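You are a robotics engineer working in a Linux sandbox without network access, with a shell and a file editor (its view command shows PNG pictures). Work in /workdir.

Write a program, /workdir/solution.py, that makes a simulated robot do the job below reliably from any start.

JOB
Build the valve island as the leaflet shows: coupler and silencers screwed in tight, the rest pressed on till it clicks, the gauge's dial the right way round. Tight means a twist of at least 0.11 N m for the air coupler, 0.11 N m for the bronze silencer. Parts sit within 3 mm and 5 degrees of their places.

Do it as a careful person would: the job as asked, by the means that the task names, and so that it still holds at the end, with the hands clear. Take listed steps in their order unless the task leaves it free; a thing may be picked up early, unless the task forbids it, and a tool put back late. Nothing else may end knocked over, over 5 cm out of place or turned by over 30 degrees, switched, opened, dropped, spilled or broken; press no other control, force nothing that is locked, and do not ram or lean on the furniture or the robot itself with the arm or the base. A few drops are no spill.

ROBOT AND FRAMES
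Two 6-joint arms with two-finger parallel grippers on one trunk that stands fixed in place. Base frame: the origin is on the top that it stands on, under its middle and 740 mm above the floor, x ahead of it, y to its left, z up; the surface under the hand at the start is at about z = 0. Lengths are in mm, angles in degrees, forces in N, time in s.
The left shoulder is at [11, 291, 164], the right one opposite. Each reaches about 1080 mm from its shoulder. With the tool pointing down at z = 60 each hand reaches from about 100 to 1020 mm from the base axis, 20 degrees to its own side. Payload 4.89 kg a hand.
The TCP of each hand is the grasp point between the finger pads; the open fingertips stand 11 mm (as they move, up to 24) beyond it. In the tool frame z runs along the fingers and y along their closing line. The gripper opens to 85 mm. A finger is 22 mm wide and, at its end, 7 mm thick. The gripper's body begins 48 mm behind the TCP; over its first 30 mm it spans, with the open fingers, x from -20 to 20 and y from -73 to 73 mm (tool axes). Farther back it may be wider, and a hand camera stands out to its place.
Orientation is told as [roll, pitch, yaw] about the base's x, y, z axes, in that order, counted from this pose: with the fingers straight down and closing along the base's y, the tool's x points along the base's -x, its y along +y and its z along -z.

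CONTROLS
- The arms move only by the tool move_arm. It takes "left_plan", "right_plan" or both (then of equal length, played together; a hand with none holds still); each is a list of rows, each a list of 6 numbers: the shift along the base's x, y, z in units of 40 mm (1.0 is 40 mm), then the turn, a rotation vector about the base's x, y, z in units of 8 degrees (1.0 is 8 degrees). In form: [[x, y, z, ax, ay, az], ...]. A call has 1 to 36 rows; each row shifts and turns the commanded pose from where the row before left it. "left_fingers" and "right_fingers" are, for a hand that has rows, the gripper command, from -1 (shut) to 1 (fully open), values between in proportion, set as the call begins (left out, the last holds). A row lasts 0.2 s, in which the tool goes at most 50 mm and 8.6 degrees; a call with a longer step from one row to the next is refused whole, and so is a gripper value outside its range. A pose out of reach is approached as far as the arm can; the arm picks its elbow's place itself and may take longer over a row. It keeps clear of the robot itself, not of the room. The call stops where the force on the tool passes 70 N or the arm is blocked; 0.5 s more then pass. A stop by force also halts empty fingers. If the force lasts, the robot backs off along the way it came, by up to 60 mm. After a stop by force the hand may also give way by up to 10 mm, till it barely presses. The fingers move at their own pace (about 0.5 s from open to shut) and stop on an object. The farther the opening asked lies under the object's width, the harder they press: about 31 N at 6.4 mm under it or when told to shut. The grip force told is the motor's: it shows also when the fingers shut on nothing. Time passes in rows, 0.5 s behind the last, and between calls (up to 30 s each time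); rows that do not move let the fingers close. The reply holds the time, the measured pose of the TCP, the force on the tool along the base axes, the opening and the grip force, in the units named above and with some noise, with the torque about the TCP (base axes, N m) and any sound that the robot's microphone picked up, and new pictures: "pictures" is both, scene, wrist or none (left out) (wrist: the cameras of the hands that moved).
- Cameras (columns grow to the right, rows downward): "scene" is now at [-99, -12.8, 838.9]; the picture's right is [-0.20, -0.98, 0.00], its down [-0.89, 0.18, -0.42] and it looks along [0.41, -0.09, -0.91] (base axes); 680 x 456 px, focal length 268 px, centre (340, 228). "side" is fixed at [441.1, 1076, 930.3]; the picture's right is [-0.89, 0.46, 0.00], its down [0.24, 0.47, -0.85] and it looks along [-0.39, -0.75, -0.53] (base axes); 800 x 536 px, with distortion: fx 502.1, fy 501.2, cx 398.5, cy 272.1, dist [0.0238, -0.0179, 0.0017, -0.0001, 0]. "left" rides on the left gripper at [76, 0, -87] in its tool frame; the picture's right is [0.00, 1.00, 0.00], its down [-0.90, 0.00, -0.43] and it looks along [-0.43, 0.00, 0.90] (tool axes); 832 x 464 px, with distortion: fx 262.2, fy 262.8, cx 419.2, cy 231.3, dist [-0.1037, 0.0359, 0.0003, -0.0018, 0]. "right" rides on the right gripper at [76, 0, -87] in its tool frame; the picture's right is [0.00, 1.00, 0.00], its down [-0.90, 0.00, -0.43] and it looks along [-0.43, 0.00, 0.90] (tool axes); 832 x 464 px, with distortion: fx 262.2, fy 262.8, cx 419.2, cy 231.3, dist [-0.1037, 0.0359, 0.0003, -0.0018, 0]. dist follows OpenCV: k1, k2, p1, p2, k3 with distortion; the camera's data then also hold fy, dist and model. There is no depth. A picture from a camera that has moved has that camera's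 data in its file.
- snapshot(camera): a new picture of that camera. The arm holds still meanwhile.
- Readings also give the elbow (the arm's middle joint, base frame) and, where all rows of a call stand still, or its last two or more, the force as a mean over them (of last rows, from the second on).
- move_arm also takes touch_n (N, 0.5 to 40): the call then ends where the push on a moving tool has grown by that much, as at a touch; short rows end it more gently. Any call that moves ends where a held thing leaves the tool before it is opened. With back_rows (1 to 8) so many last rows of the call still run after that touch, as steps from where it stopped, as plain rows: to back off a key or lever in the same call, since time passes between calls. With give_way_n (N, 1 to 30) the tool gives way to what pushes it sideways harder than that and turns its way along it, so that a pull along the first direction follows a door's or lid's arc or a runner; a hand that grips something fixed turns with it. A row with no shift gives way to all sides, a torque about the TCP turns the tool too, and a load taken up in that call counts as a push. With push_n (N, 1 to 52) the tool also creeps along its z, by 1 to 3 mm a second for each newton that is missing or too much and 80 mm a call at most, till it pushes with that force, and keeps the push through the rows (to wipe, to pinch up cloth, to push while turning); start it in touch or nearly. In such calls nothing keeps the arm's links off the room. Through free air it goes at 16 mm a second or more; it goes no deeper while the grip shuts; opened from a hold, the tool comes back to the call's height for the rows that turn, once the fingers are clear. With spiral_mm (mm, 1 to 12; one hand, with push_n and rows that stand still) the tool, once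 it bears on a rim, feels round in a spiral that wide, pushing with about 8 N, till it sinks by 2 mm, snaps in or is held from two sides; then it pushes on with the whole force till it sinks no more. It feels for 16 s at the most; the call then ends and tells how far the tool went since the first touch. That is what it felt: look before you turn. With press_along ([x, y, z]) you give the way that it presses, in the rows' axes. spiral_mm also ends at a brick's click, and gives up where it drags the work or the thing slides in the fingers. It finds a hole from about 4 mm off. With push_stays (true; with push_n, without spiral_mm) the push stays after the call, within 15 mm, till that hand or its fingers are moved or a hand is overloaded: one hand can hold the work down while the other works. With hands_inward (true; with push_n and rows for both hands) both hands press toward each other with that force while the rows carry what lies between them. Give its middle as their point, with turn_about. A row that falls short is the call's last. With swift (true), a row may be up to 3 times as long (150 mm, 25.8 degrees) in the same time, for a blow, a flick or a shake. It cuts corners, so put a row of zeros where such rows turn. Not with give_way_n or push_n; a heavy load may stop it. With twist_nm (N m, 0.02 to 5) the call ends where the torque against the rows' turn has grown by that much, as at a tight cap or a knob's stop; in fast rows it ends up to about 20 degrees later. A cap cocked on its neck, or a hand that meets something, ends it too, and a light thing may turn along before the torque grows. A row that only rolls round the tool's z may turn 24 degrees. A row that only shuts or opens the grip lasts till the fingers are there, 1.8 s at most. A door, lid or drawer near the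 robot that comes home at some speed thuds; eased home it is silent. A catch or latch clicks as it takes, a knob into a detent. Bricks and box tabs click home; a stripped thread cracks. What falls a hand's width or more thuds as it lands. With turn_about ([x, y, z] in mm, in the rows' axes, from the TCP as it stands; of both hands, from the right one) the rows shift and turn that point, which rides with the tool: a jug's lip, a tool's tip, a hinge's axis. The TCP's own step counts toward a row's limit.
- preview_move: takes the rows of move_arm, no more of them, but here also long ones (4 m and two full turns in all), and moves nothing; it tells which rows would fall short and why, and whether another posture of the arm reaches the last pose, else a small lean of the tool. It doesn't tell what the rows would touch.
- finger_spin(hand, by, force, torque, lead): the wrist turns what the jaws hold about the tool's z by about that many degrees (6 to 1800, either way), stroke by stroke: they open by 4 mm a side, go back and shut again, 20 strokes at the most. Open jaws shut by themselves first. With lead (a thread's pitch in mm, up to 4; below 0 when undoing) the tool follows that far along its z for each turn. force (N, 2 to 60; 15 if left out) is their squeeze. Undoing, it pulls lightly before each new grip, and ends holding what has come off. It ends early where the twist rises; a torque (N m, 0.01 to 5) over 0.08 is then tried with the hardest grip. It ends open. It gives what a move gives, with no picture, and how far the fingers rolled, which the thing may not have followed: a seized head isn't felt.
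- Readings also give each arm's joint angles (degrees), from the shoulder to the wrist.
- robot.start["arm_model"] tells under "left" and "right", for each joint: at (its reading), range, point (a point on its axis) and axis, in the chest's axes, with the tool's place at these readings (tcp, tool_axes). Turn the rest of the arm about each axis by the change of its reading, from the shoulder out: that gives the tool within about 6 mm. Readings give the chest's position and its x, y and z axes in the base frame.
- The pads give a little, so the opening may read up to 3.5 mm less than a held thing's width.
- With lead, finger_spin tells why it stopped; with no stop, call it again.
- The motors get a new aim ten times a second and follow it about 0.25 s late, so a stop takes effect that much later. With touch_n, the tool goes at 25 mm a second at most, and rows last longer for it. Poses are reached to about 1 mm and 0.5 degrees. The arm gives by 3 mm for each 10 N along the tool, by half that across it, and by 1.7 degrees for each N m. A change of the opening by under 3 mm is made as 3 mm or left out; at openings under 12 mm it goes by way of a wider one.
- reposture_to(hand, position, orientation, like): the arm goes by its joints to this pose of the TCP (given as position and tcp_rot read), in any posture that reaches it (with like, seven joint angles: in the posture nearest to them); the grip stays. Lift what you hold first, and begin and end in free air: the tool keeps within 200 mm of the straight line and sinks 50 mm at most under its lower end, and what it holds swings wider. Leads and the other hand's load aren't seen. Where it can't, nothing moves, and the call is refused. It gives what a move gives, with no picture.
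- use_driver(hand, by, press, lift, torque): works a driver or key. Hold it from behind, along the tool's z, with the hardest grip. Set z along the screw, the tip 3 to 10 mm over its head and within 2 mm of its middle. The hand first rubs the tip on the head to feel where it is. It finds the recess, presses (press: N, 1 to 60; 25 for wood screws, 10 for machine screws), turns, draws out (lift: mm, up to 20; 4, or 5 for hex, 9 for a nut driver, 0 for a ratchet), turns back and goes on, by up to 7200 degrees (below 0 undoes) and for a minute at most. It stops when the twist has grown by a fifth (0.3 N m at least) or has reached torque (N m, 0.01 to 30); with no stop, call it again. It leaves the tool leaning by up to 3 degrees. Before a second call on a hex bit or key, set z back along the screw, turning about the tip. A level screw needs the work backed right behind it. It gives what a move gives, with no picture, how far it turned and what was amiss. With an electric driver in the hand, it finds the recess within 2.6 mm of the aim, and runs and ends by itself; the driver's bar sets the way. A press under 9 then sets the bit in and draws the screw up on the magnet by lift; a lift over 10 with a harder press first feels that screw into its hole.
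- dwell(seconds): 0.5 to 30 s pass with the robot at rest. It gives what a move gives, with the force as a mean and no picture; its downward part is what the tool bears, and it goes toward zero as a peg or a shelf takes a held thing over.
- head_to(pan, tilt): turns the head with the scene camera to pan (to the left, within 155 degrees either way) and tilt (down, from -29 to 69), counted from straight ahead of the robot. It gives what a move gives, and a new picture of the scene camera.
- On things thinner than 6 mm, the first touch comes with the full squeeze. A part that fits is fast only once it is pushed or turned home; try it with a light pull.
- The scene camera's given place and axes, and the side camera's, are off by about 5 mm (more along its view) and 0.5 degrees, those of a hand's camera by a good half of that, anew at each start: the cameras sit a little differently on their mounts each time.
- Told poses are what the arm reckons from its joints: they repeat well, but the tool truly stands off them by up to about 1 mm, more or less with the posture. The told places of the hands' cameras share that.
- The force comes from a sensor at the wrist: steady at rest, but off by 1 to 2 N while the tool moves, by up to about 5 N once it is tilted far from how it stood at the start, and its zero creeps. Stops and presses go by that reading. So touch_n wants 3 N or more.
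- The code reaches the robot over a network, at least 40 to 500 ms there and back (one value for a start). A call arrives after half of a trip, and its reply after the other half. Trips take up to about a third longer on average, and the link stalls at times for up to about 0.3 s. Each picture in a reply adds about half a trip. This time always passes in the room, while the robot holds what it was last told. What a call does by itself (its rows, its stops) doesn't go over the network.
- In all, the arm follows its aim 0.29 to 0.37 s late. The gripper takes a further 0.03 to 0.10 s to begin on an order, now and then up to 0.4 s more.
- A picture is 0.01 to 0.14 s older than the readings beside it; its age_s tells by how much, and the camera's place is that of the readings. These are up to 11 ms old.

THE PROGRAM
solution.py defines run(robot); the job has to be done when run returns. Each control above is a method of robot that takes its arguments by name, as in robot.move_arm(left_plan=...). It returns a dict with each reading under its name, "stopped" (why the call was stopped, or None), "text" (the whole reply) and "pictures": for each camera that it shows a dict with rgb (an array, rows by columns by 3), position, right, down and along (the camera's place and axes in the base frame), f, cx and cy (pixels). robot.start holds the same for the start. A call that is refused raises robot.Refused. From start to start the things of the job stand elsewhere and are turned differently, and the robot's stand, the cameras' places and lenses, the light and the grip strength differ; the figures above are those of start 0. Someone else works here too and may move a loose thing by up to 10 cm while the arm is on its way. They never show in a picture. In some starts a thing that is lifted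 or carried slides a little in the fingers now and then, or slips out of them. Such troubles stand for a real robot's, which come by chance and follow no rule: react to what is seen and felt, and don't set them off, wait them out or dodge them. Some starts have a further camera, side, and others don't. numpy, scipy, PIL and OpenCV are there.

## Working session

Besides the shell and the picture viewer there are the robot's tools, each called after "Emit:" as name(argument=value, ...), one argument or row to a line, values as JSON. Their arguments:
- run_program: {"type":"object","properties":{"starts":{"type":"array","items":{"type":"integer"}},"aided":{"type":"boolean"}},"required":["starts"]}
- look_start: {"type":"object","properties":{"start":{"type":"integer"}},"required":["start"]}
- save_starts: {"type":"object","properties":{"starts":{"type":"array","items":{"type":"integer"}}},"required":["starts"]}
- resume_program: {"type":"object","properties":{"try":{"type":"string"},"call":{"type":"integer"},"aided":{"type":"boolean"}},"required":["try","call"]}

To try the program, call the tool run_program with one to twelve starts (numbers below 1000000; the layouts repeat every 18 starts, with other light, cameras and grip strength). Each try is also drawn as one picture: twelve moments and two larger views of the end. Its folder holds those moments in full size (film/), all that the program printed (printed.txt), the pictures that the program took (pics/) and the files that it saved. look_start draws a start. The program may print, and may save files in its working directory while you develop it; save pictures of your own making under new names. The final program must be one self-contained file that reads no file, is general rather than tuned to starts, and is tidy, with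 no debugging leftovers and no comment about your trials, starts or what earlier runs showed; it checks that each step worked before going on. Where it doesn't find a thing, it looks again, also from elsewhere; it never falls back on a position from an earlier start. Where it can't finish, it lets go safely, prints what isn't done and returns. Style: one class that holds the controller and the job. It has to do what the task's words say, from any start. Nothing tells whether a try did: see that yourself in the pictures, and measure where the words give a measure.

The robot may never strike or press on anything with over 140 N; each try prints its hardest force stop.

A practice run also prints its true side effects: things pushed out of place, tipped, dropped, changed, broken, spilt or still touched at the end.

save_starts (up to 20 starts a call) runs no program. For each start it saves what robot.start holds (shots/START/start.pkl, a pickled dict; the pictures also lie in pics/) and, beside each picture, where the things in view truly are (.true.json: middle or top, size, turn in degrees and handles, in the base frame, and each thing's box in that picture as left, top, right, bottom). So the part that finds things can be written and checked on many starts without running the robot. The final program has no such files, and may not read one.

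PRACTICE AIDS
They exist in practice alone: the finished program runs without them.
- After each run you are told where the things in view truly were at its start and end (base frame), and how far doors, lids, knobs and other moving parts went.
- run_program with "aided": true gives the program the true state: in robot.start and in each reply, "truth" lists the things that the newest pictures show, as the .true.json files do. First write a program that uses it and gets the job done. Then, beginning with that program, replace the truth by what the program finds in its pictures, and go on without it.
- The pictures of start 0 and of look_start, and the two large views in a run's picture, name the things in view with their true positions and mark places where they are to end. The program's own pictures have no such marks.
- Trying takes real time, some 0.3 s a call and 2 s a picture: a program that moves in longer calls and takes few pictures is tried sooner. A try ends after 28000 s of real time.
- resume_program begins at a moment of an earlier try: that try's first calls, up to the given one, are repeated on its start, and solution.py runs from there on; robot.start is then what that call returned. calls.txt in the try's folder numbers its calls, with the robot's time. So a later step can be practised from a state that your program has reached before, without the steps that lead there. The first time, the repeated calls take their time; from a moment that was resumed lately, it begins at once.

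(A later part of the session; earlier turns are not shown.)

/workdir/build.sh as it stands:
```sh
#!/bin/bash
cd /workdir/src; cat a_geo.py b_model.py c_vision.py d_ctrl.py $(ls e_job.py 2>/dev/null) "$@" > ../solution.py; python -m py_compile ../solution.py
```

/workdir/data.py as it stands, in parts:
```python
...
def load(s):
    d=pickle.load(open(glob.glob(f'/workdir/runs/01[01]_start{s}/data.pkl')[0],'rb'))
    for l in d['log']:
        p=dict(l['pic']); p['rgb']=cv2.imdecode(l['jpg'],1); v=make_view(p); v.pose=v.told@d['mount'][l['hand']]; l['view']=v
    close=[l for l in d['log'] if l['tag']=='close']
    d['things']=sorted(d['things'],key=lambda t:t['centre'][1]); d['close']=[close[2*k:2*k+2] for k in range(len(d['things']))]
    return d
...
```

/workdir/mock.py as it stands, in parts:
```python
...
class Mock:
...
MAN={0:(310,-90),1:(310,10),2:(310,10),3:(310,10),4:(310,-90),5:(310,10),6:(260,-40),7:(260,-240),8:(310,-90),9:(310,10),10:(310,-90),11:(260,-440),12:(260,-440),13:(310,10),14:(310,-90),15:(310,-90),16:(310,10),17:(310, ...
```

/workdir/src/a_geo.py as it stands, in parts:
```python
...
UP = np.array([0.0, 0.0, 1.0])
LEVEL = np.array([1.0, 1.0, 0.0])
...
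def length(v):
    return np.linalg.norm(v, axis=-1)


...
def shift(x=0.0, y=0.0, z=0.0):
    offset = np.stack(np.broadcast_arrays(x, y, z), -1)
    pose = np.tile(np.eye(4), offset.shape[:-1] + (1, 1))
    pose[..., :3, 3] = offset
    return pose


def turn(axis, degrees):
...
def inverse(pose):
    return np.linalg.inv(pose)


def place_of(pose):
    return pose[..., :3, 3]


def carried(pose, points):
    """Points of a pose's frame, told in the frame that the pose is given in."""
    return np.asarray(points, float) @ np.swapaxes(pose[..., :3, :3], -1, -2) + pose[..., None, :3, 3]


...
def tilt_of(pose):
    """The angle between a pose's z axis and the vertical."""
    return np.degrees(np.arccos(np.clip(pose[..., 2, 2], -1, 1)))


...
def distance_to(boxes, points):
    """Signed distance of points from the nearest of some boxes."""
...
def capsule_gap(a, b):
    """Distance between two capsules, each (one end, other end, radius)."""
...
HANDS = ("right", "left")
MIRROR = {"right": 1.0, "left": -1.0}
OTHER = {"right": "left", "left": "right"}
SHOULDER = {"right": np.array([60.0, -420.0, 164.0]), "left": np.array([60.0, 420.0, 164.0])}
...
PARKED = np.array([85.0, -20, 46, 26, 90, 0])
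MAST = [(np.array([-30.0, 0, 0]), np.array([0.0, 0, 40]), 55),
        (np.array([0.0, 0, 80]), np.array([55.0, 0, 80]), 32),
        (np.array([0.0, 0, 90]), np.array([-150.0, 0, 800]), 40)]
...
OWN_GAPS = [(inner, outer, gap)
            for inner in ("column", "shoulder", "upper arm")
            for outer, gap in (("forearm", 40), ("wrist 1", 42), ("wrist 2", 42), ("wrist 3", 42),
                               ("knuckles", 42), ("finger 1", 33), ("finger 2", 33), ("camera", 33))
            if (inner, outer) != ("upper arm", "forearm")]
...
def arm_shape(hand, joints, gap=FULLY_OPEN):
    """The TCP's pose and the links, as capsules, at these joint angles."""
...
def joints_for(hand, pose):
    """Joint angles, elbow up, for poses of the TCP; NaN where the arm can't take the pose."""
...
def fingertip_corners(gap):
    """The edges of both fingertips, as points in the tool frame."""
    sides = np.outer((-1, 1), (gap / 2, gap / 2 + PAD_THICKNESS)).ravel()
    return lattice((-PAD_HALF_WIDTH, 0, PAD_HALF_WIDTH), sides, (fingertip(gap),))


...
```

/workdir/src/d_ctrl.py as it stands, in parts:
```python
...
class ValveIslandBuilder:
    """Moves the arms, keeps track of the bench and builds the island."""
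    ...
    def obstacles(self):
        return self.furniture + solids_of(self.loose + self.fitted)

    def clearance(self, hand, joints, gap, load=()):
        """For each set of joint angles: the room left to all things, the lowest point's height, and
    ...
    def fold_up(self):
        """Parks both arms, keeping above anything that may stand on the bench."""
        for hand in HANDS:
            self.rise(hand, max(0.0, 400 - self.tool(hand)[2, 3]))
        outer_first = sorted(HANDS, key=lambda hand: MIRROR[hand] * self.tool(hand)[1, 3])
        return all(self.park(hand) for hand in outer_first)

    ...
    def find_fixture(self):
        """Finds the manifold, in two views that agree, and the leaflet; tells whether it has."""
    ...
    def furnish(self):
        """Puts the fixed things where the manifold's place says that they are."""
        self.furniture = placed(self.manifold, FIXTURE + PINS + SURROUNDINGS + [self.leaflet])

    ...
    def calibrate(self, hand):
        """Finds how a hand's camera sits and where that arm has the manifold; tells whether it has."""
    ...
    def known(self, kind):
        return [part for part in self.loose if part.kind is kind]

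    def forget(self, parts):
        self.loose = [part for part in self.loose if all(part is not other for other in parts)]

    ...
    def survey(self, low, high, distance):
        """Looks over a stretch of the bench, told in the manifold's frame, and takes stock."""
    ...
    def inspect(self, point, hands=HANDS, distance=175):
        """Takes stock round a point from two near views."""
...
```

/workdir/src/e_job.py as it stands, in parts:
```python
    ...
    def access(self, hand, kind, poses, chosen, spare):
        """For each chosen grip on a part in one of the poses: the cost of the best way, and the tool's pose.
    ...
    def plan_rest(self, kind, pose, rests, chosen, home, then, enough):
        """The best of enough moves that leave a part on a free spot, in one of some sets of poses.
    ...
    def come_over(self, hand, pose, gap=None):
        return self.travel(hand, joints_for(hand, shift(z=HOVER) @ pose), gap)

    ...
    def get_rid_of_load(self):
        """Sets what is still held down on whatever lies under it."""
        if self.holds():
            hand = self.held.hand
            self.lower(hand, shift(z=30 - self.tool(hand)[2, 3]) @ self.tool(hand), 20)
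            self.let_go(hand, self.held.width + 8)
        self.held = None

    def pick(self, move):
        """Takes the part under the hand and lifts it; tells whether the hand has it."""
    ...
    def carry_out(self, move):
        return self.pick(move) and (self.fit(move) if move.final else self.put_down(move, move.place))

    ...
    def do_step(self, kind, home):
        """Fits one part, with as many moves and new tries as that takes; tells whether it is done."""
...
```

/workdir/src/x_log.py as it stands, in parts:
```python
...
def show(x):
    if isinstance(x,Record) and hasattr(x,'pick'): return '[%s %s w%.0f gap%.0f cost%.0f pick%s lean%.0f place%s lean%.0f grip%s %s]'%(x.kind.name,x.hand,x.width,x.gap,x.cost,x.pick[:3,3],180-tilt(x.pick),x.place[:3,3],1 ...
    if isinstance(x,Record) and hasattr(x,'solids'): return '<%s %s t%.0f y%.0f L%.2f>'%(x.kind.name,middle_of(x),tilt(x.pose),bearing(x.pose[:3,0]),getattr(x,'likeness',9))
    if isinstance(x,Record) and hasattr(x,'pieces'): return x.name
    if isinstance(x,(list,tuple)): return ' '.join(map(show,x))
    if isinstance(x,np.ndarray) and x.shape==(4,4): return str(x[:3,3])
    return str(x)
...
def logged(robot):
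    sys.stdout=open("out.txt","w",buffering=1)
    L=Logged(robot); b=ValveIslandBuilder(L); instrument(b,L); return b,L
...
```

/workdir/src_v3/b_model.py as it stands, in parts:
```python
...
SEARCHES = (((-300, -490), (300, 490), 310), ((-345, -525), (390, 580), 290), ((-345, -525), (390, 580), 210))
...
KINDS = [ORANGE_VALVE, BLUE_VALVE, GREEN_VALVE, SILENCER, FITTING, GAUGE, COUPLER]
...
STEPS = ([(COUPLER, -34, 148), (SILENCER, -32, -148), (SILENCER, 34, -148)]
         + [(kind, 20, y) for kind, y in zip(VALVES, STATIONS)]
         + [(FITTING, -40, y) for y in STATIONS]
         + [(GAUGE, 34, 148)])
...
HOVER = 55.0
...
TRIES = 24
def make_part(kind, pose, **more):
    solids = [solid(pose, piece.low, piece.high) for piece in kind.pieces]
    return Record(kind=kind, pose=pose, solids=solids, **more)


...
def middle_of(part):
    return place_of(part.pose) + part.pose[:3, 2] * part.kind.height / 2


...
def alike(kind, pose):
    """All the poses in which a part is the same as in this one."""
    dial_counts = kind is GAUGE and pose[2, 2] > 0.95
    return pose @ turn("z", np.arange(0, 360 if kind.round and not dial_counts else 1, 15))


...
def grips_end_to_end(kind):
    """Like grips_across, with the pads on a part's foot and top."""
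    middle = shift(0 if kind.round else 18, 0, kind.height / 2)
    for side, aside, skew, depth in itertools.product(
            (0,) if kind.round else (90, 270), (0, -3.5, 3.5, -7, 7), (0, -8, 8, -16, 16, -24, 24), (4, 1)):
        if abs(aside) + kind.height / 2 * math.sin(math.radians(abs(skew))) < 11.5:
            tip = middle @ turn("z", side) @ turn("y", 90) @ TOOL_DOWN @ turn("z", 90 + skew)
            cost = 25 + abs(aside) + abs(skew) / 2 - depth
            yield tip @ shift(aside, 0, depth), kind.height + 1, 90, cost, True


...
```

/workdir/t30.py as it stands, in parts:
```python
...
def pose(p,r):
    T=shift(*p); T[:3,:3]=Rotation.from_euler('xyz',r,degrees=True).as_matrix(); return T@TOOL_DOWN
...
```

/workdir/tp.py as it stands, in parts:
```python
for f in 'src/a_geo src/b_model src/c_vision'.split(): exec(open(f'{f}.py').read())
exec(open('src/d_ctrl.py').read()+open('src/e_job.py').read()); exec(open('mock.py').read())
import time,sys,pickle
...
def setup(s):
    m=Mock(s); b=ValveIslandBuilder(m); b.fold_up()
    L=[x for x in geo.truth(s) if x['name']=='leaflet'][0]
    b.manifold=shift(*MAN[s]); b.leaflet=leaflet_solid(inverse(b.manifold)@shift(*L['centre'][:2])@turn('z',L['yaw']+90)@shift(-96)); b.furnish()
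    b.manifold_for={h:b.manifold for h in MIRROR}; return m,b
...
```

```bash
cd /workdir; cat > tz.py <<'E'
from tp import *
ValveIslandBuilder.route=_route
INV=pickle.load(open('inv.pkl','rb')); KIND={k.name:k for k in KINDS}
POS=sorted(set(MAN.values()))+[(260,160),(310,-290),(360,-90),(260,-340)]
def trial(seed):
    rng=np.random.default_rng(seed); s=rng.choice([k for k in INV if len(INV[k])==14]); m,b=setup(s); old=b.manifold; pos=POS[rng.integers(len(POS))]
    b.manifold=shift(*pos); b.furnish(); b.manifold_for={h:b.manifold for h in MIRROR}; b.loose=[]
    for n,P in INV[s]:
        kind=KIND[n]; P=b.manifold@inverse(old)@P; p=make_part(kind,P,likeness=.8); c=middle_of(p); flat=carried(P,kind.points)[:,2].min()<2 and (P[2,2]>.99 or abs(P[2,2])<.03)
        for k in range(200 if flat else 0):
            d=rng.uniform(-1,1,2)*(25+k); Q=shift(*(c[:2]+d))@turn('z',rng.uniform(0,360))@shift(*-c[:2])@P; pts=carried(Q,kind.points); cc=pts.mean(0)
            if distance_to(b.obstacles(),pts+2*UP).min()>7 and cc[0]>20 and min(length((cc-o)*LEVEL) for o in (0*UP,*SHOULDER.values()))>125: p=make_part(kind,Q,likeness=.8); break
        b.loose.append(p)
    log=[]; b.search=lambda *a:None; b.dial_is_right=lambda h:True; b.holds=lambda:b.held is not None
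    def locate(kind,home):
        log.append('.'); return min(b.known(kind),key=lambda p:-p.pose[2,2]+rng.uniform(0,.5))
    def carry(mv):
        b.held=mv; ok=b.come_over(mv.hand,mv.place); b.held=None
        if not ok: log.append('R'); b.loose.append(make_part(mv.kind,mv.pick@inverse(mv.grip),likeness=.8))
        elif not mv.final: b.loose.append(make_part(mv.kind,mv.place@inverse(mv.grip),likeness=.8))
        return ok
    b.locate,b.carry_out=locate,carry; b.recover=b.count_failure; out=[]; t=time.time(); bad=0
    global TRIES; TRIES=9
    for kind,x,y in STEPS:
        log.clear(); home=shift(x,y,36-kind.sinks); ok=b.do_step(kind,home)
        if not ok:
            bad+=1; pickle.dump(dict(state=b.state,loose=b.loose,fitted=b.fitted,furn=b.furniture,man=b.manifold,kind=kind.name,home=home,out=b.out),open('fails/z%d_%d.pkl'%(seed,len(b.fitted)),'wb'))
            p=b.known(kind)[0]; b.forget([p]); b.fitted.append(make_part(kind,b.manifold@home))
            out.append('FAIL %s(%d,%d) at %s t%.0f %s'%(kind.name,x,y,middle_of(p)-place_of(b.manifold),tilt_of(p.pose),''.join(log)))
        elif len(log)>4 or b.least_room<0: out.append('%s%s%d'%(kind.name[:3],''.join(log),b.least_room))
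    print(seed,'L%d'%s,pos,'bad',bad,'%.0fs'%(time.time()-t),' | '.join(out),flush=True)
if __name__=='__main__':
    for seed in range(int(sys.argv[1]),int(sys.argv[2])): trial(seed)
E
rm -f fails/*; (OMP_NUM_THREADS=1 python tz.py 0 20 > o1.txt 2>&1 & OMP_NUM_THREADS=1 python tz.py 20 40 > o2.txt 2>&1; wait); cat o1.txt o2.txt | cut -c1-260
```

```text
Traceback (most recent call last):
  File "/workdir/tz.py", line 2, in <module>
    ValveIslandBuilder.route=_route
                             ^^^^^^
NameError: name '_route' is not defined. Did you mean: 'route'?
Traceback (most recent call last):
  File "/workdir/tz.py", line 2, in <module>
    ValveIslandBuilder.route=_route
                             ^^^^^^
NameError: name '_route' is not defined. Did you mean: 'route'?
```

```bash
cd /workdir; sed -i 's/^from tp import \*/import tp\nfrom tp import */; s/route=_route/route=tp._route/; s/    global TRIES; TRIES=9/    tp.TRIES=9/' tz.py; (OMP_NUM_THREADS=1 python tz.py 0 20 > o1.txt 2>&1 & OMP_NUM_THREADS=1 python tz.py 20 40 > o2.txt 2>&1; wait); cat o1.txt o2.txt | cut -c1-260
```

```text
Still running in the background as job /tmp/bash_jobs.1000/b2b2fc42ff84 (pid 27395).
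```

```bash
cd /workdir; cat o1.txt o2.txt | cut -c1-250
```

```text
0 L14 (260, 160) bad 1 48s blu...0 | FAIL blue valve(20,-50) at [-78. 291.  12.] t90 ......... | fit.....0
1 L8 (310, 10) bad 0 47s 
2 L14 (260, -40) bad 0 43s 
3 L14 (260, -440) bad 0 33s 
4 L12 (260, -340) bad 1 30s FAIL silencer(-32,-148) at [  98. -339.   10.] t90 .........
5 L12 (360, -90) bad 0 31s 
6 L7 (310, 10) bad 0 42s 
7 L17 (260, 160) bad 1 48s gre........-4 | FAIL green valve(20,-100) at [-188.  377.   12.] t90 ......... | fit......0
8 L12 (260, -40) bad 0 27s 
9 L7 (360, -90) bad 0 43s 
10 L13 (260, -340) bad 2 34s FAIL silencer(-32,-148) at [ 105. -206.   10.] t90 ......... | fit.....-1 | FAIL fitting(-40,-100) at [ -90. -148.    8.] t90 .........
11 L2 (260, -240) bad 1 46s FAIL blue valve(20,-50) at [-144.  182.   12.] t90 ......... | fit.....0
12 L11 (260, -40) bad 0 28s 
13 L15 (360, -90) bad 0 42s fit......0
14 L2 (360, -90) bad 0 29s 
15 L15 (310, -290) bad 0 43s 
16 L10 (260, 160) bad 1 50s gre.....-1 | FAIL green valve(20,-100) at [-142.  150.   12.] t90 .........
17 L13 (360, -90) bad 0 36s 
18 L15 (310, -90) bad 0 45s fit.....0
19 L10 (310, -90) bad 0 39s 
20 L15 (260, -40) bad 0 49s 
21 L5 (360, -90) bad 0 41s 
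22 L13 (310, -90) bad 0 30s 
23 L0 (310, -290) bad 0 34s 
24 L6 (260, -40) bad 0 46s fit.....0
25 L8 (260, -240) bad 0 37s 
26 L14 (310, 10) bad 0 35s 
27 L0 (310, -290) bad 0 38s 
28 L11 (360, -90) bad 0 30s 
29 L17 (260, -440) bad 0 33s fit....0 | fit.....-1
30 L1 (260, -40) bad 0 52s fit.....0
31 L10 (260, -340) bad 3 35s FAIL silencer(-32,-148) at [  99. -251.   10.] t90 ......... | FAIL blue valve(20,-50) at [-110.    7.   12.] t90 ......... | fit....0 | FAIL fitting(-40,-100) at [ -74. -123.   10.] t106 .........
32 L15 (260, -240) bad 0 51s fit.....0 | fit..R...0 | fit....0
33 L15 (310, -90) bad 0 53s fit.....0
34 L0 (260, -440) bad 0 29s 
35 L1 (310, -90) bad 0 43s 
36 L6 (260, -240) bad 0 38s 
37 L2 (310, -290) bad 0 45s 
38 L4 (310, 10) bad 0 50s fit....0
39 L17 (310, 10) bad 0 48s fit......0
```

```bash
cd /workdir; cat > ty.py <<'E'
from tp import *
import glob
KIND={k.name:k for k in KINDS}
def load(f):
    d=pickle.load(open(f,'rb')); b=ValveIslandBuilder(Mock(0)); b.state=d['state']; b.out=d['out']; b.furniture=d['furn']; b.manifold=d['man']; b.manifold_for={h:b.manifold for h in HANDS}
    b.loose=[make_part(KIND[p.kind.name],p.pose,likeness=.8) for p in d['loose']]; b.fitted=[make_part(KIND[p.kind.name],p.pose) for p in d['fitted']]
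    return b,KIND[d['kind']],d['home']
def spare(h,q,gap):
    tool,links=arm_shape(h,q,gap); sp={'w3':length((links["wrist 3"][0] - SHOULDER[h])[:, :2]) - 125}
    for a,c,k in OWN_GAPS: sp[a+'/'+c]=capsule_gap(links[a],links[c])-k+6
    for i,o in list(enumerate(MAST))+list(arm_shape(OTHER[h],PARKED)[1].items()):
        for n in list(links)[2:]: sp['o %s/'%i+n]=capsule_gap(links[n],o)-26
    return list(sp),np.array(list(sp.values()))
def why(b,kind,P,chosen):
    g=b.grips[kind.name]; T=alike(kind,P)[:,None]@g.poses; ok=(180-tilt_of(T)<63)&(abs(T[...,2,1])<.4)&chosen; W=np.broadcast_to(g.widths,ok.shape)[ok]; T=T[ok]
    for h in HANDS:
        res=[]
        for w in np.unique(W):
            t=T[W==w]; q=joints_for(h,t); q2=joints_for(h,shift(z=HOVER)@t); v=np.isfinite(q+q2).all(1)
            if not v.any(): res.append('w%d no ik'%w); continue
            room,low,_=b.clearance(h,q[v],w+6,fingertip_corners(w)); n,A=spare(h,q[v],w+6); A=np.minimum(A,spare(h,q2[v],w+6)[1]); m=A.min(0); fr=(room>.8)&(low>1)
            k=np.argmax(np.where(fr|(room==-99),m,-999)); res.append('w%d ik%d free%d best %.0f %s lean%.0f'%(w,v.sum(),(fr&(m>0)).sum(),m[k],n[A[:,k].argmin()],180-tilt_of(t[v][k])))
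        print('     ',h,' | '.join(res))
if __name__=='__main__':
  for f in sorted(glob.glob('fails/z*.pkl')):
    b,kind,home=load(f); g=b.grips[kind.name]; p=b.known(kind)[0]; print(f,kind.name,'at',middle_of(p),'home',place_of(b.manifold@home)); b.forget([p])
    straight=(g.leans<=(0 if kind.threaded else 30))&~g.rough
    if any(np.isfinite(b.access(h,kind,alike(kind,b.manifold@home),straight,8).costs).any() for h in HANDS): why(b,kind,p.pose,g.leans>=0)
    else: print('   HOME'); why(b,kind,b.manifold@home,straight)
E
python ty.py
```

```text
fails/z0_6.pkl blue valve at [182. 451.  12.] home [280. 110.  36.]
      right w52 ik92 free0 best -26 o 2/elbow lean0 | w64 ik42 free0 best -32 o 2/elbow lean15
      left w52 no ik | w64 ik8 free0 best -14 shoulder/camera lean52
fails/z10_1.pkl silencer at [ 365. -546.   10.] home [ 228. -488.   29.]
   HOME
      right w20 no ik
      left w20 no ik
fails/z10_12.pkl fitting at [ 170. -488.    8.] home [ 220. -440.   25.]
      right w16 ik52 free0 best 7 shoulder/knuckles lean45 | w35 ik262 free0 best -19 shoulder/camera lean30
      left w16 ik182 free0 best -10 o column/camera lean40 | w35 ik334 free0 best -45 o 2/elbow lean15
fails/z11_6.pkl blue valve at [116. -58.  12.] home [ 280. -290.   36.]
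      right w52 ik92 free0 best -11 o 1/wrist 3 lean0 | w64 ik108 free0 best -24 o 1/finger 1 lean30
      left w52 ik84 free0 best -11 o 1/wrist 3 lean0 | w64 ik144 free0 best -24 o 1/finger 2 lean30
fails/z16_7.pkl green valve at [118. 310.  12.] home [280.  60.  36.]
      right w52 ik92 free0 best -14 o column/wrist 3 lean0 | w64 ik144 free0 best -18 o column/finger 1 lean45
      left w52 no ik | w64 ik2 free0 best -63 shoulder/camera lean60
fails/z31_1.pkl silencer at [ 359. -591.   10.] home [ 228. -488.   29.]
   HOME
      right w20 no ik
      left w20 no ik
fails/z31_12.pkl fitting at [ 186. -463.   10.] home [ 220. -440.   25.]
      right w16 ik48 free0 best 6 shoulder/knuckles lean36 | w35 ik144 free0 best -32 shoulder/knuckles lean47
      left w16 ik236 free0 best -13 o 2/elbow lean14 | w35 ik354 free0 best -48 o column/knuckles lean61
fails/z31_6.pkl blue valve at [ 150. -333.   12.] home [ 280. -390.   36.]
      right w52 no ik | w64 ik2 free0 best -56 shoulder/camera lean60
      left w52 ik92 free0 best -14 o column/wrist 3 lean0 | w64 ik136 free0 best -23 o column/knuckles lean30
fails/z4_1.pkl silencer at [ 358. -679.   10.] home [ 228. -488.   29.]
   HOME
      right w20 no ik
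      left w20 no ik
fails/z7_7.pkl green valve at [ 72. 537.  12.] home [280.  60.  36.]
      right w52 no ik | w64 ik44 free0 best -101 o 2/elbow lean38
      left w52 no ik | w64 ik12 free0 best -2 column/finger 1 lean52
```

```bash
cd /workdir; python - <<'E'
def sub(f,a,b):
    s=open(f).read(); assert s.count(a)==1,(f,a,s.count(a)); open(f,'w').write(s.replace(a,b))
sub('src/b_model.py','''    for side, aside, skew, depth in itertools.product(
            (0,) if kind.round else (90, 270), (0, -3.5, 3.5, -7, 7), (0, -8, 8, -16, 16, -24, 24), (4, 1)):
        if abs(aside) + kind.height / 2 * math.sin(math.radians(abs(skew))) < 11.5:
''','''    sides = [0] if kind.round else np.add.outer((90, 270), (0, -22, 22, -45, 45)).ravel()
    for side, aside, skew, depth in itertools.product(
            sides, (0, -3.5, 3.5, -7, 7), (0, -8, 8, -16, 16, -24, 24), (4, 1)):
        on_pads = abs(aside) + kind.height / 2 * math.sin(math.radians(abs(skew))) < 11.5
        if on_pads and not (skew and side % 90):
''')
E
python ty.py | grep -A2 valve
```

```text
fails/z0_6.pkl blue valve at [182. 451.  12.] home [280. 110.  36.]
      right w52 ik142 free32 best 39 o column/finger 2 lean45 | w64 ik42 free0 best -32 o 2/elbow lean15
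      left w52 ik20 free14 best 38 column/finger 2 lean45 | w64 ik8 free0 best -14 shoulder/camera lean52
--
fails/z11_6.pkl blue valve at [116. -58.  12.] home [ 280. -290.   36.]
      right w52 ik172 free19 best 16 o 1/finger 1 lean45 | w64 ik108 free0 best -24 o 1/finger 1 lean30
      left w52 ik164 free19 best 16 o 1/finger 1 lean45 | w64 ik144 free0 best -24 o 1/finger 2 lean30
fails/z16_7.pkl green valve at [118. 310.  12.] home [280.  60.  36.]
      right w52 ik152 free17 best 25 o column/finger 2 lean45 | w64 ik144 free0 best -18 o column/finger 1 lean45
      left w52 ik20 free7 best 11 shoulder/camera lean45 | w64 ik2 free0 best -63 shoulder/camera lean60
--
fails/z31_6.pkl blue valve at [ 150. -333.   12.] home [ 280. -390.   36.]
      right w52 ik20 free0 best 9 shoulder/camera lean45 | w64 ik2 free0 best -56 shoulder/camera lean60
      left w52 ik152 free8 best 19 o column/finger 1 lean22 | w64 ik136 free0 best -23 o column/knuckles lean30
--
fails/z7_7.pkl green valve at [ 72. 537.  12.] home [280.  60.  36.]
      right w52 ik40 free0 best -60 o column/knuckles lean22 | w64 ik44 free0 best -101 o 2/elbow lean38
      left w52 ik10 free0 best -39 shoulder/camera lean45 | w64 ik12 free0 best -2 column/finger 1 lean52
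```

```bash
cd /workdir; cat > src/x_rough.py <<'E'

def run(robot):
    b,L=logged(robot)
    b.fold_up(); b.find_fixture()
    for h in ('left','right'): b.calibrate(h)
    b.survey(*SEARCHES[0]); home=shift(20,0,36)
    for k,p in enumerate([p for p in b.loose if not p.kind.round and p.pose[2,2]<.5]):
        kind=p.kind; g=b.grips[kind.name]
        p=min(b.inspect(middle_of(p)),key=lambda q:length(middle_of(q)-middle_of(p)))
        lean=np.degrees(np.arccos(abs(g.poses[:,1,2]))); chosen=(g.widths==52)&(abs(lean-(45,22)[k%2])<2)
        rests=[turn('z',np.arange(0,360,30))@shift(*-middle_of(p)*LEVEL)@p.pose]
        b.forget([p]); mv=b.plan_rest(kind,p.pose,rests,chosen,home,lambda P:Record(cost=0),1); print('ROUGH',show(mv))
        if mv and b.come_over(mv.hand,mv.pick,mv.gap):
            ok=b.carry_out(mv); want=show(b.loose[-1]); b.get_rid_of_load(); print('ROUGH',ok,want,show(b.inspect(place_of(mv.place)*LEVEL)))
    print('END')
E
./build.sh x_log.py x_rough.py
```

```text
(no output)
```

Emit:
run_program(
  starts=[19,26],
  aided=true,
)

```text
start 19: the program ran to its end; ended at 329 s after 163 calls; force stops 0; side effects: none; picture: runs/027_start19/film.png
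truly, at the start (base frame, mm): air coupler middle [454.0, -247.0, 11.0], turned 26.0 degrees; bronze silencer middle [408.0, -283.0, 10.0], turned 31.0 degrees; bronze silencer middle [367.0, -350.0, 10.0], turned -99.0 degrees; orange solenoid valve middle [369.0, 395.0, 12.0], turned -152.0 degrees; blue solenoid valve middle [129.0, 235.0, 12.0], turned 108.0 degrees; green solenoid valve middle [225.0, 293.0, 12.0], turned -143.0 degrees; blue solenoid valve middle [427.0, 276.0, 12.0], turned 5.0 degrees; green solenoid valve middle [509.0, 352.0, 12.0], turned -7.0 degrees; push-in fitting middle [431.0, -79.0, 8.0], turned 69.0 degrees; push-in fitting middle [158.0, -266.0, 8.0], turned -175.0 degrees; push-in fitting middle [440.0, -145.0, 8.0], turned 31.0 degrees; push-in fitting middle [173.0, -20.0, 8.0], turned -84.0 degrees; push-in fitting middle [215.0, 66.0, 8.0], turned 118.0 degrees; pressure gauge middle [203.0, -425.0, 19.0], turned -23.0 degrees; leaflet middle [610.0, -16.0, 133.0], turned -92.0 degrees; burnt punch middle [280.0, 505.0, 35.0], turned 90.0 degrees
truly, at the end (base frame, mm): air coupler middle [454.0, -247.0, 11.0], turned 26.0 degrees; bronze silencer middle [408.0, -283.0, 10.0], turned 31.0 degrees; bronze silencer middle [367.0, -350.0, 10.0], turned -99.0 degrees; orange solenoid valve middle [371.0, 401.0, 12.0], turned -159.0 degrees; blue solenoid valve middle [130.0, 201.0, 12.0], turned 138.0 degrees; green solenoid valve middle [250.0, 321.0, 12.0], turned -113.0 degrees; blue solenoid valve middle [372.0, 282.0, 12.0], turned 5.0 degrees; green solenoid valve middle [490.0, 360.0, 12.0], turned -39.0 degrees; push-in fitting middle [431.0, -79.0, 8.0], turned 69.0 degrees; push-in fitting middle [158.0,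 -266.0, 8.0], turned -175.0 degrees; push-in fitting middle [173.0, -20.0, 8.0], turned -84.0 degrees; push-in fitting middle [215.0, 66.0, 8.0], turned 118.0 degrees; pressure gauge middle [203.0, -425.0, 19.0], turned -23.0 degrees; burnt punch middle [280.0, 505.0, 35.0], turned 90.0 degrees; die spring middle [310.0, 652.0, 58.0], turned -90.0 degrees; thumb nut middle [310.0, 652.0, 151.0], turned -90.0 degrees

start 26: the program ran to its end; ended at 251 s after 137 calls; force stops 0; side effects: none; picture: runs/027_start26/film.png
truly, at the start (base frame, mm): air coupler middle [437.0, -233.0, 11.0], turned 3.0 degrees; bronze silencer middle [414.0, -334.0, 10.0], turned -166.0 degrees; bronze silencer middle [428.0, -423.0, 10.0], turned 177.0 degrees; orange solenoid valve middle [427.0, 300.0, 12.0], turned -87.0 degrees; blue solenoid valve middle [100.0, 72.0, 12.0], turned 25.0 degrees; green solenoid valve middle [190.0, 269.0, 12.0], turned 58.0 degrees; blue solenoid valve middle [358.0, 174.0, 12.0], turned -105.0 degrees; green solenoid valve middle [541.0, 197.0, 12.0], turned -58.0 degrees; push-in fitting middle [425.0, -80.0, 8.0], turned -103.0 degrees; push-in fitting middle [401.0, -379.0, 8.0], turned 150.0 degrees; push-in fitting middle [502.0, -389.0, 8.0], turned -73.0 degrees; push-in fitting middle [441.0, -303.0, 8.0], turned 152.0 degrees; pressure gauge middle [300.0, -417.0, 28.0], turned -90.0 degrees; leaflet middle [582.0, -102.0, 133.0], turned -87.0 degrees
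truly, at the end (base frame, mm): air coupler middle [437.0, -233.0, 11.0], turned 3.0 degrees; bronze silencer middle [414.0, -334.0, 10.0], turned -166.0 degrees; bronze silencer middle [428.0, -423.0, 10.0], turned 177.0 degrees; orange solenoid valve middle [410.0, 300.0, 12.0], turned -45.0 degrees; blue solenoid valve middle [100.0, 72.0, 12.0], turned 25.0 degrees; green solenoid valve middle [170.0, 221.0, 12.0], turned 88.0 degrees; blue solenoid valve middle [444.0, 164.0, 12.0], turned -99.0 degrees; green solenoid valve middle [541.0, 197.0, 12.0], turned -58.0 degrees; push-in fitting middle [425.0, -80.0, 8.0], turned -103.0 degrees; push-in fitting middle [401.0, -379.0, 8.0], turned 150.0 degrees; push-in fitting middle [502.0, -389.0, 8.0], turned -73.0 degrees; push-in fitting middle [441.0, -303.0, 8.0], turned 152.0 degrees; pressure gauge middle [300.0, -417.0, 28.0], turned -90.0 degrees; leaflet middle [582.0, -102.0, 133.0], turned -87.0 degrees; leaflet middle [599.0, 640.0, 133.0], turned -90.0 degrees; thumb nut middle [310.0, 552.0, 151.0], turned -90.0 degrees
```

```bash
cd /workdir; rm -rf runs/*/pics; grep -h "ROUGH\|fingers': -1" runs/027_*/out.txt | cut -c1-230
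```

```text
ROUGH [orange valve left w52 gap67 cost62 pick[366.8 398.8  26. ] lean45 place[367.6 402.8  25.6] lean45 grip[  4.  -14.   25.5] ]
    #84 167 move l n2 d[0. 0. 0.] {'left_fingers': -1.0} -> p[366.7 399.1  25.9] r[  0.2  44.8 -60.6] F[ 0.2 -0.7  0.5] g50.8  
ROUGH True <orange valve [371.1 400.7  11.6] t90 y149 L1.00> <orange valve [371.2 400.9  12. ] t90 y150 L0.87>
ROUGH [blue valve left w52 gap67 cost40 pick[429.6 264.3  27.6] lean22 place[372.7 269.1  27.1] lean22 grip[ 11.7 -15.6  25.5] ]
    #101 200 move l n2 d[0. 0. 0.] {'left_fingers': -1.0} -> p[429.4 264.3  27.1] r[  0.1 -22.2 -81.6] F[-0.7  0.3  0.1] g50.8  
ROUGH True <blue valve [371.  280.7  11.6] t90 y-82 L1.00> <blue valve [372.1 282.1  12. ] t90 y-81 L0.89> <green valve [222.6 297.4  12. ] t90 y131 L0.57>
ROUGH [blue valve right w52 gap67 cost71 pick[158.6 247.6  26. ] lean45 place[150.4 226.3  25.6] lean45 grip[ 32.  -14.   25.5] ]
    #119 238 move r n2 d[0. 0. 0.] {'right_fingers': -1.0} -> p[158.7 247.2  26.3] r[ 0.  45.  22.3] F[ 0.5  1.8 -1.4] g50.8  
ROUGH True <blue valve [130.9 200.9  11.6] t90 y52 L1.00> <blue valve [130.7 202.4  12. ] t90 y52 L0.86> <green valve [224.8 293.4  12. ] t90 y131 L0.74>
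ROUGH [green valve right w52 gap67 cost42 pick[508.7 328.5  27.6] lean22 place[477.6 340.4  27.1] lean22 grip[ 24.3 -15.6  25.5] ]
    #136 272 move r n2 d[0. 0. 0.] {'right_fingers': -1.0} -> p[508.3 328.7  27.6] r[ -0.2 -21.9  86.3] F[0.5 1.  0.3] g51.2  
ROUGH True <green valve [491.  360.6  11.6] t90 y-124 L1.00> <green valve [491.3 360.6  12. ] t90 y-122 L0.83>
ROUGH [green valve right w52 gap67 cost64 pick[219.5 300.   26.4] lean45 place[242.8 323.5  25.9] lean45 grip[  8.6 -14.4  25.5] ]
    #153 310 move r n2 d[0. 0. 0.] {'right_fingers': -1.0} -> p[218.9 300.   26. ] r[  0.1  45.1 -48.4] F[0.4 1.9 0.1] g51.2  
ROUGH True <green valve [251.  320.8  11.6] t90 y162 L1.00> <blue valve [131.  202.4  12. ] t90 y51 L0.57> <green valve [250.8 321.   12. ] t90 y161 L0.86>
ROUGH [orange valve right w52 gap67 cost62 pick[396.7 291.6  26. ] lean45 place[387.9 277.6  25.5] lean45 grip[ 32.  -14.   25.5] ]
    #89 162 move r n2 d[0. 0. 0.] {'right_fingers': -1.0} -> p[396.7 291.9  26.4] r[ -0.4 -45.1  14.9] F[0.5 2.7 2.4] g51.1  
ROUGH True <orange valve [410.7 300.   11.5] t90 y-135 L1.00> <orange valve [411.  300.6  12. ] t90 y-135 L0.85> <blue valve [358.2 175.3  12. ] t90 y-11 L0.57>
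ROUGH None
ROUGH [blue valve right w52 gap67 cost62 pick[331.  179.4  26.4] lean45 place[365.1 153.2  25.9] lean45 grip[ 27.4 -14.4  25.5] ]
    #110 203 move r n2 d[0. 0. 0.] {'right_fingers': -1.0} -> p[331.4 179.   26.5] r[  0.   44.9 168.7] F[ 0.6  2.3 -0.7] g0.0  
ROUGH False <orange valve [410.7 300.4  12. ] t90 y-134 L0.74> 
ROUGH [green valve right w52 gap67 cost43 pick[211.7 257.6  27.6] lean22 place[194.8 221.1  27.1] lean22 grip[ 24.3 -15.6  25.5] ]
    #123 226 move r n2 d[0. 0. 0.] {'right_fingers': -1.0} -> p[211.9 257.5  27.5] r[  0.1 -21.8 152. ] F[-1.   0.9  0.1] g50.8  
ROUGH True <green valve [170.6 220.3  11.5] t90 y2 L1.00> <green valve [170.3 221.5  12. ] t90 y2 L0.89>
ROUGH None
```

```bash
cd /workdir; ./build.sh; awk 'length>110' solution.py; wc -l solution.py; grep -n -i -E "truth|open\(|pickle|debug|todo|trial|start [0-9]|earlier run|print\(" solution.py; python -m pyflakes solution.py 2>&1 | head; grep -n "^class \|^def run" solution.py; sed -n '/def do_step/,/def assemble/p' solution.py; sed -n '/def picks/,/def best_move/p' solution.py; sed -n '/def clearance/,/free = to_spare/p' solution.py
```

```text
1662 solution.py
1653:            print("The robot refused a call:", refusal)
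1658:            print("Not fitted:", ", ".join(kind.name for kind, _, _ in STEPS[len(self.fitted):]))
python3.13: No module named pyflakes
983:class ValveIslandBuilder:
1661:def run(robot):
    def do_step(self, kind, home):
        """Fits one part, with as many moves and new tries as that takes; tells whether it is done."""
        self.least_room = LEAST_ROOM
        self.forget_failures()
        for _ in range(TRIES):
            self.search(kind, 1)
            if not self.known(kind):
                return False
            part = self.locate(kind, home)
            if part is None:
                continue
            move = self.plan(part, home)
            if move is None:
                move, part = self.plan_clearing(part, home)
            if move is None:
                self.least_room = max(self.least_room - 1, -4)
                self.forget_failures()
            elif not self.come_over(move.hand, move.pick, move.gap):
                self.count_failure(move)
            else:
                self.forget([part])
                if not self.carry_out(move):
                    self.recover(move)
                elif move.final and (kind is not GAUGE or self.dial_is_right(home)):
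                    self.fitted.append(make_part(kind, self.manifold @ home))
                    return True
        return False

    def assemble(self):
    def picks(self, hand, kind, pose, chosen):
        """Like access, for taking a part: with the fingers well open or, where there is no room, barely."""
        grips = self.grips[kind.name]
        wide = self.access(hand, kind, alike(kind, pose), chosen, 15)
        narrow = self.access(hand, kind, alike(kind, pose), chosen & (wide.costs.min() > 25), 6)
        tight = narrow.costs + 12 < wide.costs
        failures = self.failures[hand, kind.name]
        costs = np.where(tight, narrow.costs + 12, wide.costs) + grips.costs
        costs += np.where(failures < 3, 4 * failures, np.inf)
        return Record(costs=costs, gaps=grips.widths + np.where(tight, 6, 15),
                      tools=np.where(tight[:, None, None], narrow.tools, wide.tools))

    def best_move(self, kind, picks, places, final):
    def clearance(self, hand, joints, gap, load=()):
        """For each set of joint angles: the room left to all things, the lowest point's height, and
        what is to spare before the robot is too near to itself. The load's points ride with the tool.
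        """
        room, lowest, to_spare = np.full((3, len(joints)), -99.0)
        valid = np.flatnonzero(np.isfinite(joints).all(-1))
        if len(valid):
            other_joints = self.joints(OTHER[hand]) if self.manifold is None else PARKED
            to_spare[valid] = room_to_itself(hand, arm_shape(hand, joints[valid], gap)[1], other_joints)
        for barred in self.barred[hand]:
            to_spare = np.fmin(to_spare, 3 * np.maximum(np.abs(joints - barred).max(1) - 10, -0.5))
        free = to_spare > -10
```

```bash
cd /workdir; python - <<'E'
def sub(f,a,b):
    s=open(f).read(); assert s.count(a)==1,(f,a,s.count(a)); open(f,'w').write(s.replace(a,b))
sub('src/d_ctrl.py','''        for barred in self.barred[hand]:
''','''        # Within 10 degrees of a barred posture nothing is to spare.
        for barred in self.barred[hand]:
''')
sub('src/e_job.py','''        """Like access, for taking a part: with the fingers well open or, where there is no room, barely."""
''','''        """Like access, for taking a part: with the fingers well open or, where there is no room, barely.

        A grip that has failed costs more, and after the third time it is left out.
        """
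''')
E
./build.sh; md5sum solution.py; python - <<'E'
import ast,re
src=open('/workdir/solution.py').read(); t=ast.parse(src)
names=[n.name for n in ast.walk(t) if isinstance(n,ast.FunctionDef)]+[x.id for n in t.body if isinstance(n,ast.Assign) for g in n.targets for x in ast.walk(g) if isinstance(x,ast.Name)]
print([n for n in names if len(re.findall(r'\b%s\b'%n,src))<2])
E
```

```text
b5a6e50c51df16e5ee92ae53cbc8121d  solution.py
['__init__']
```

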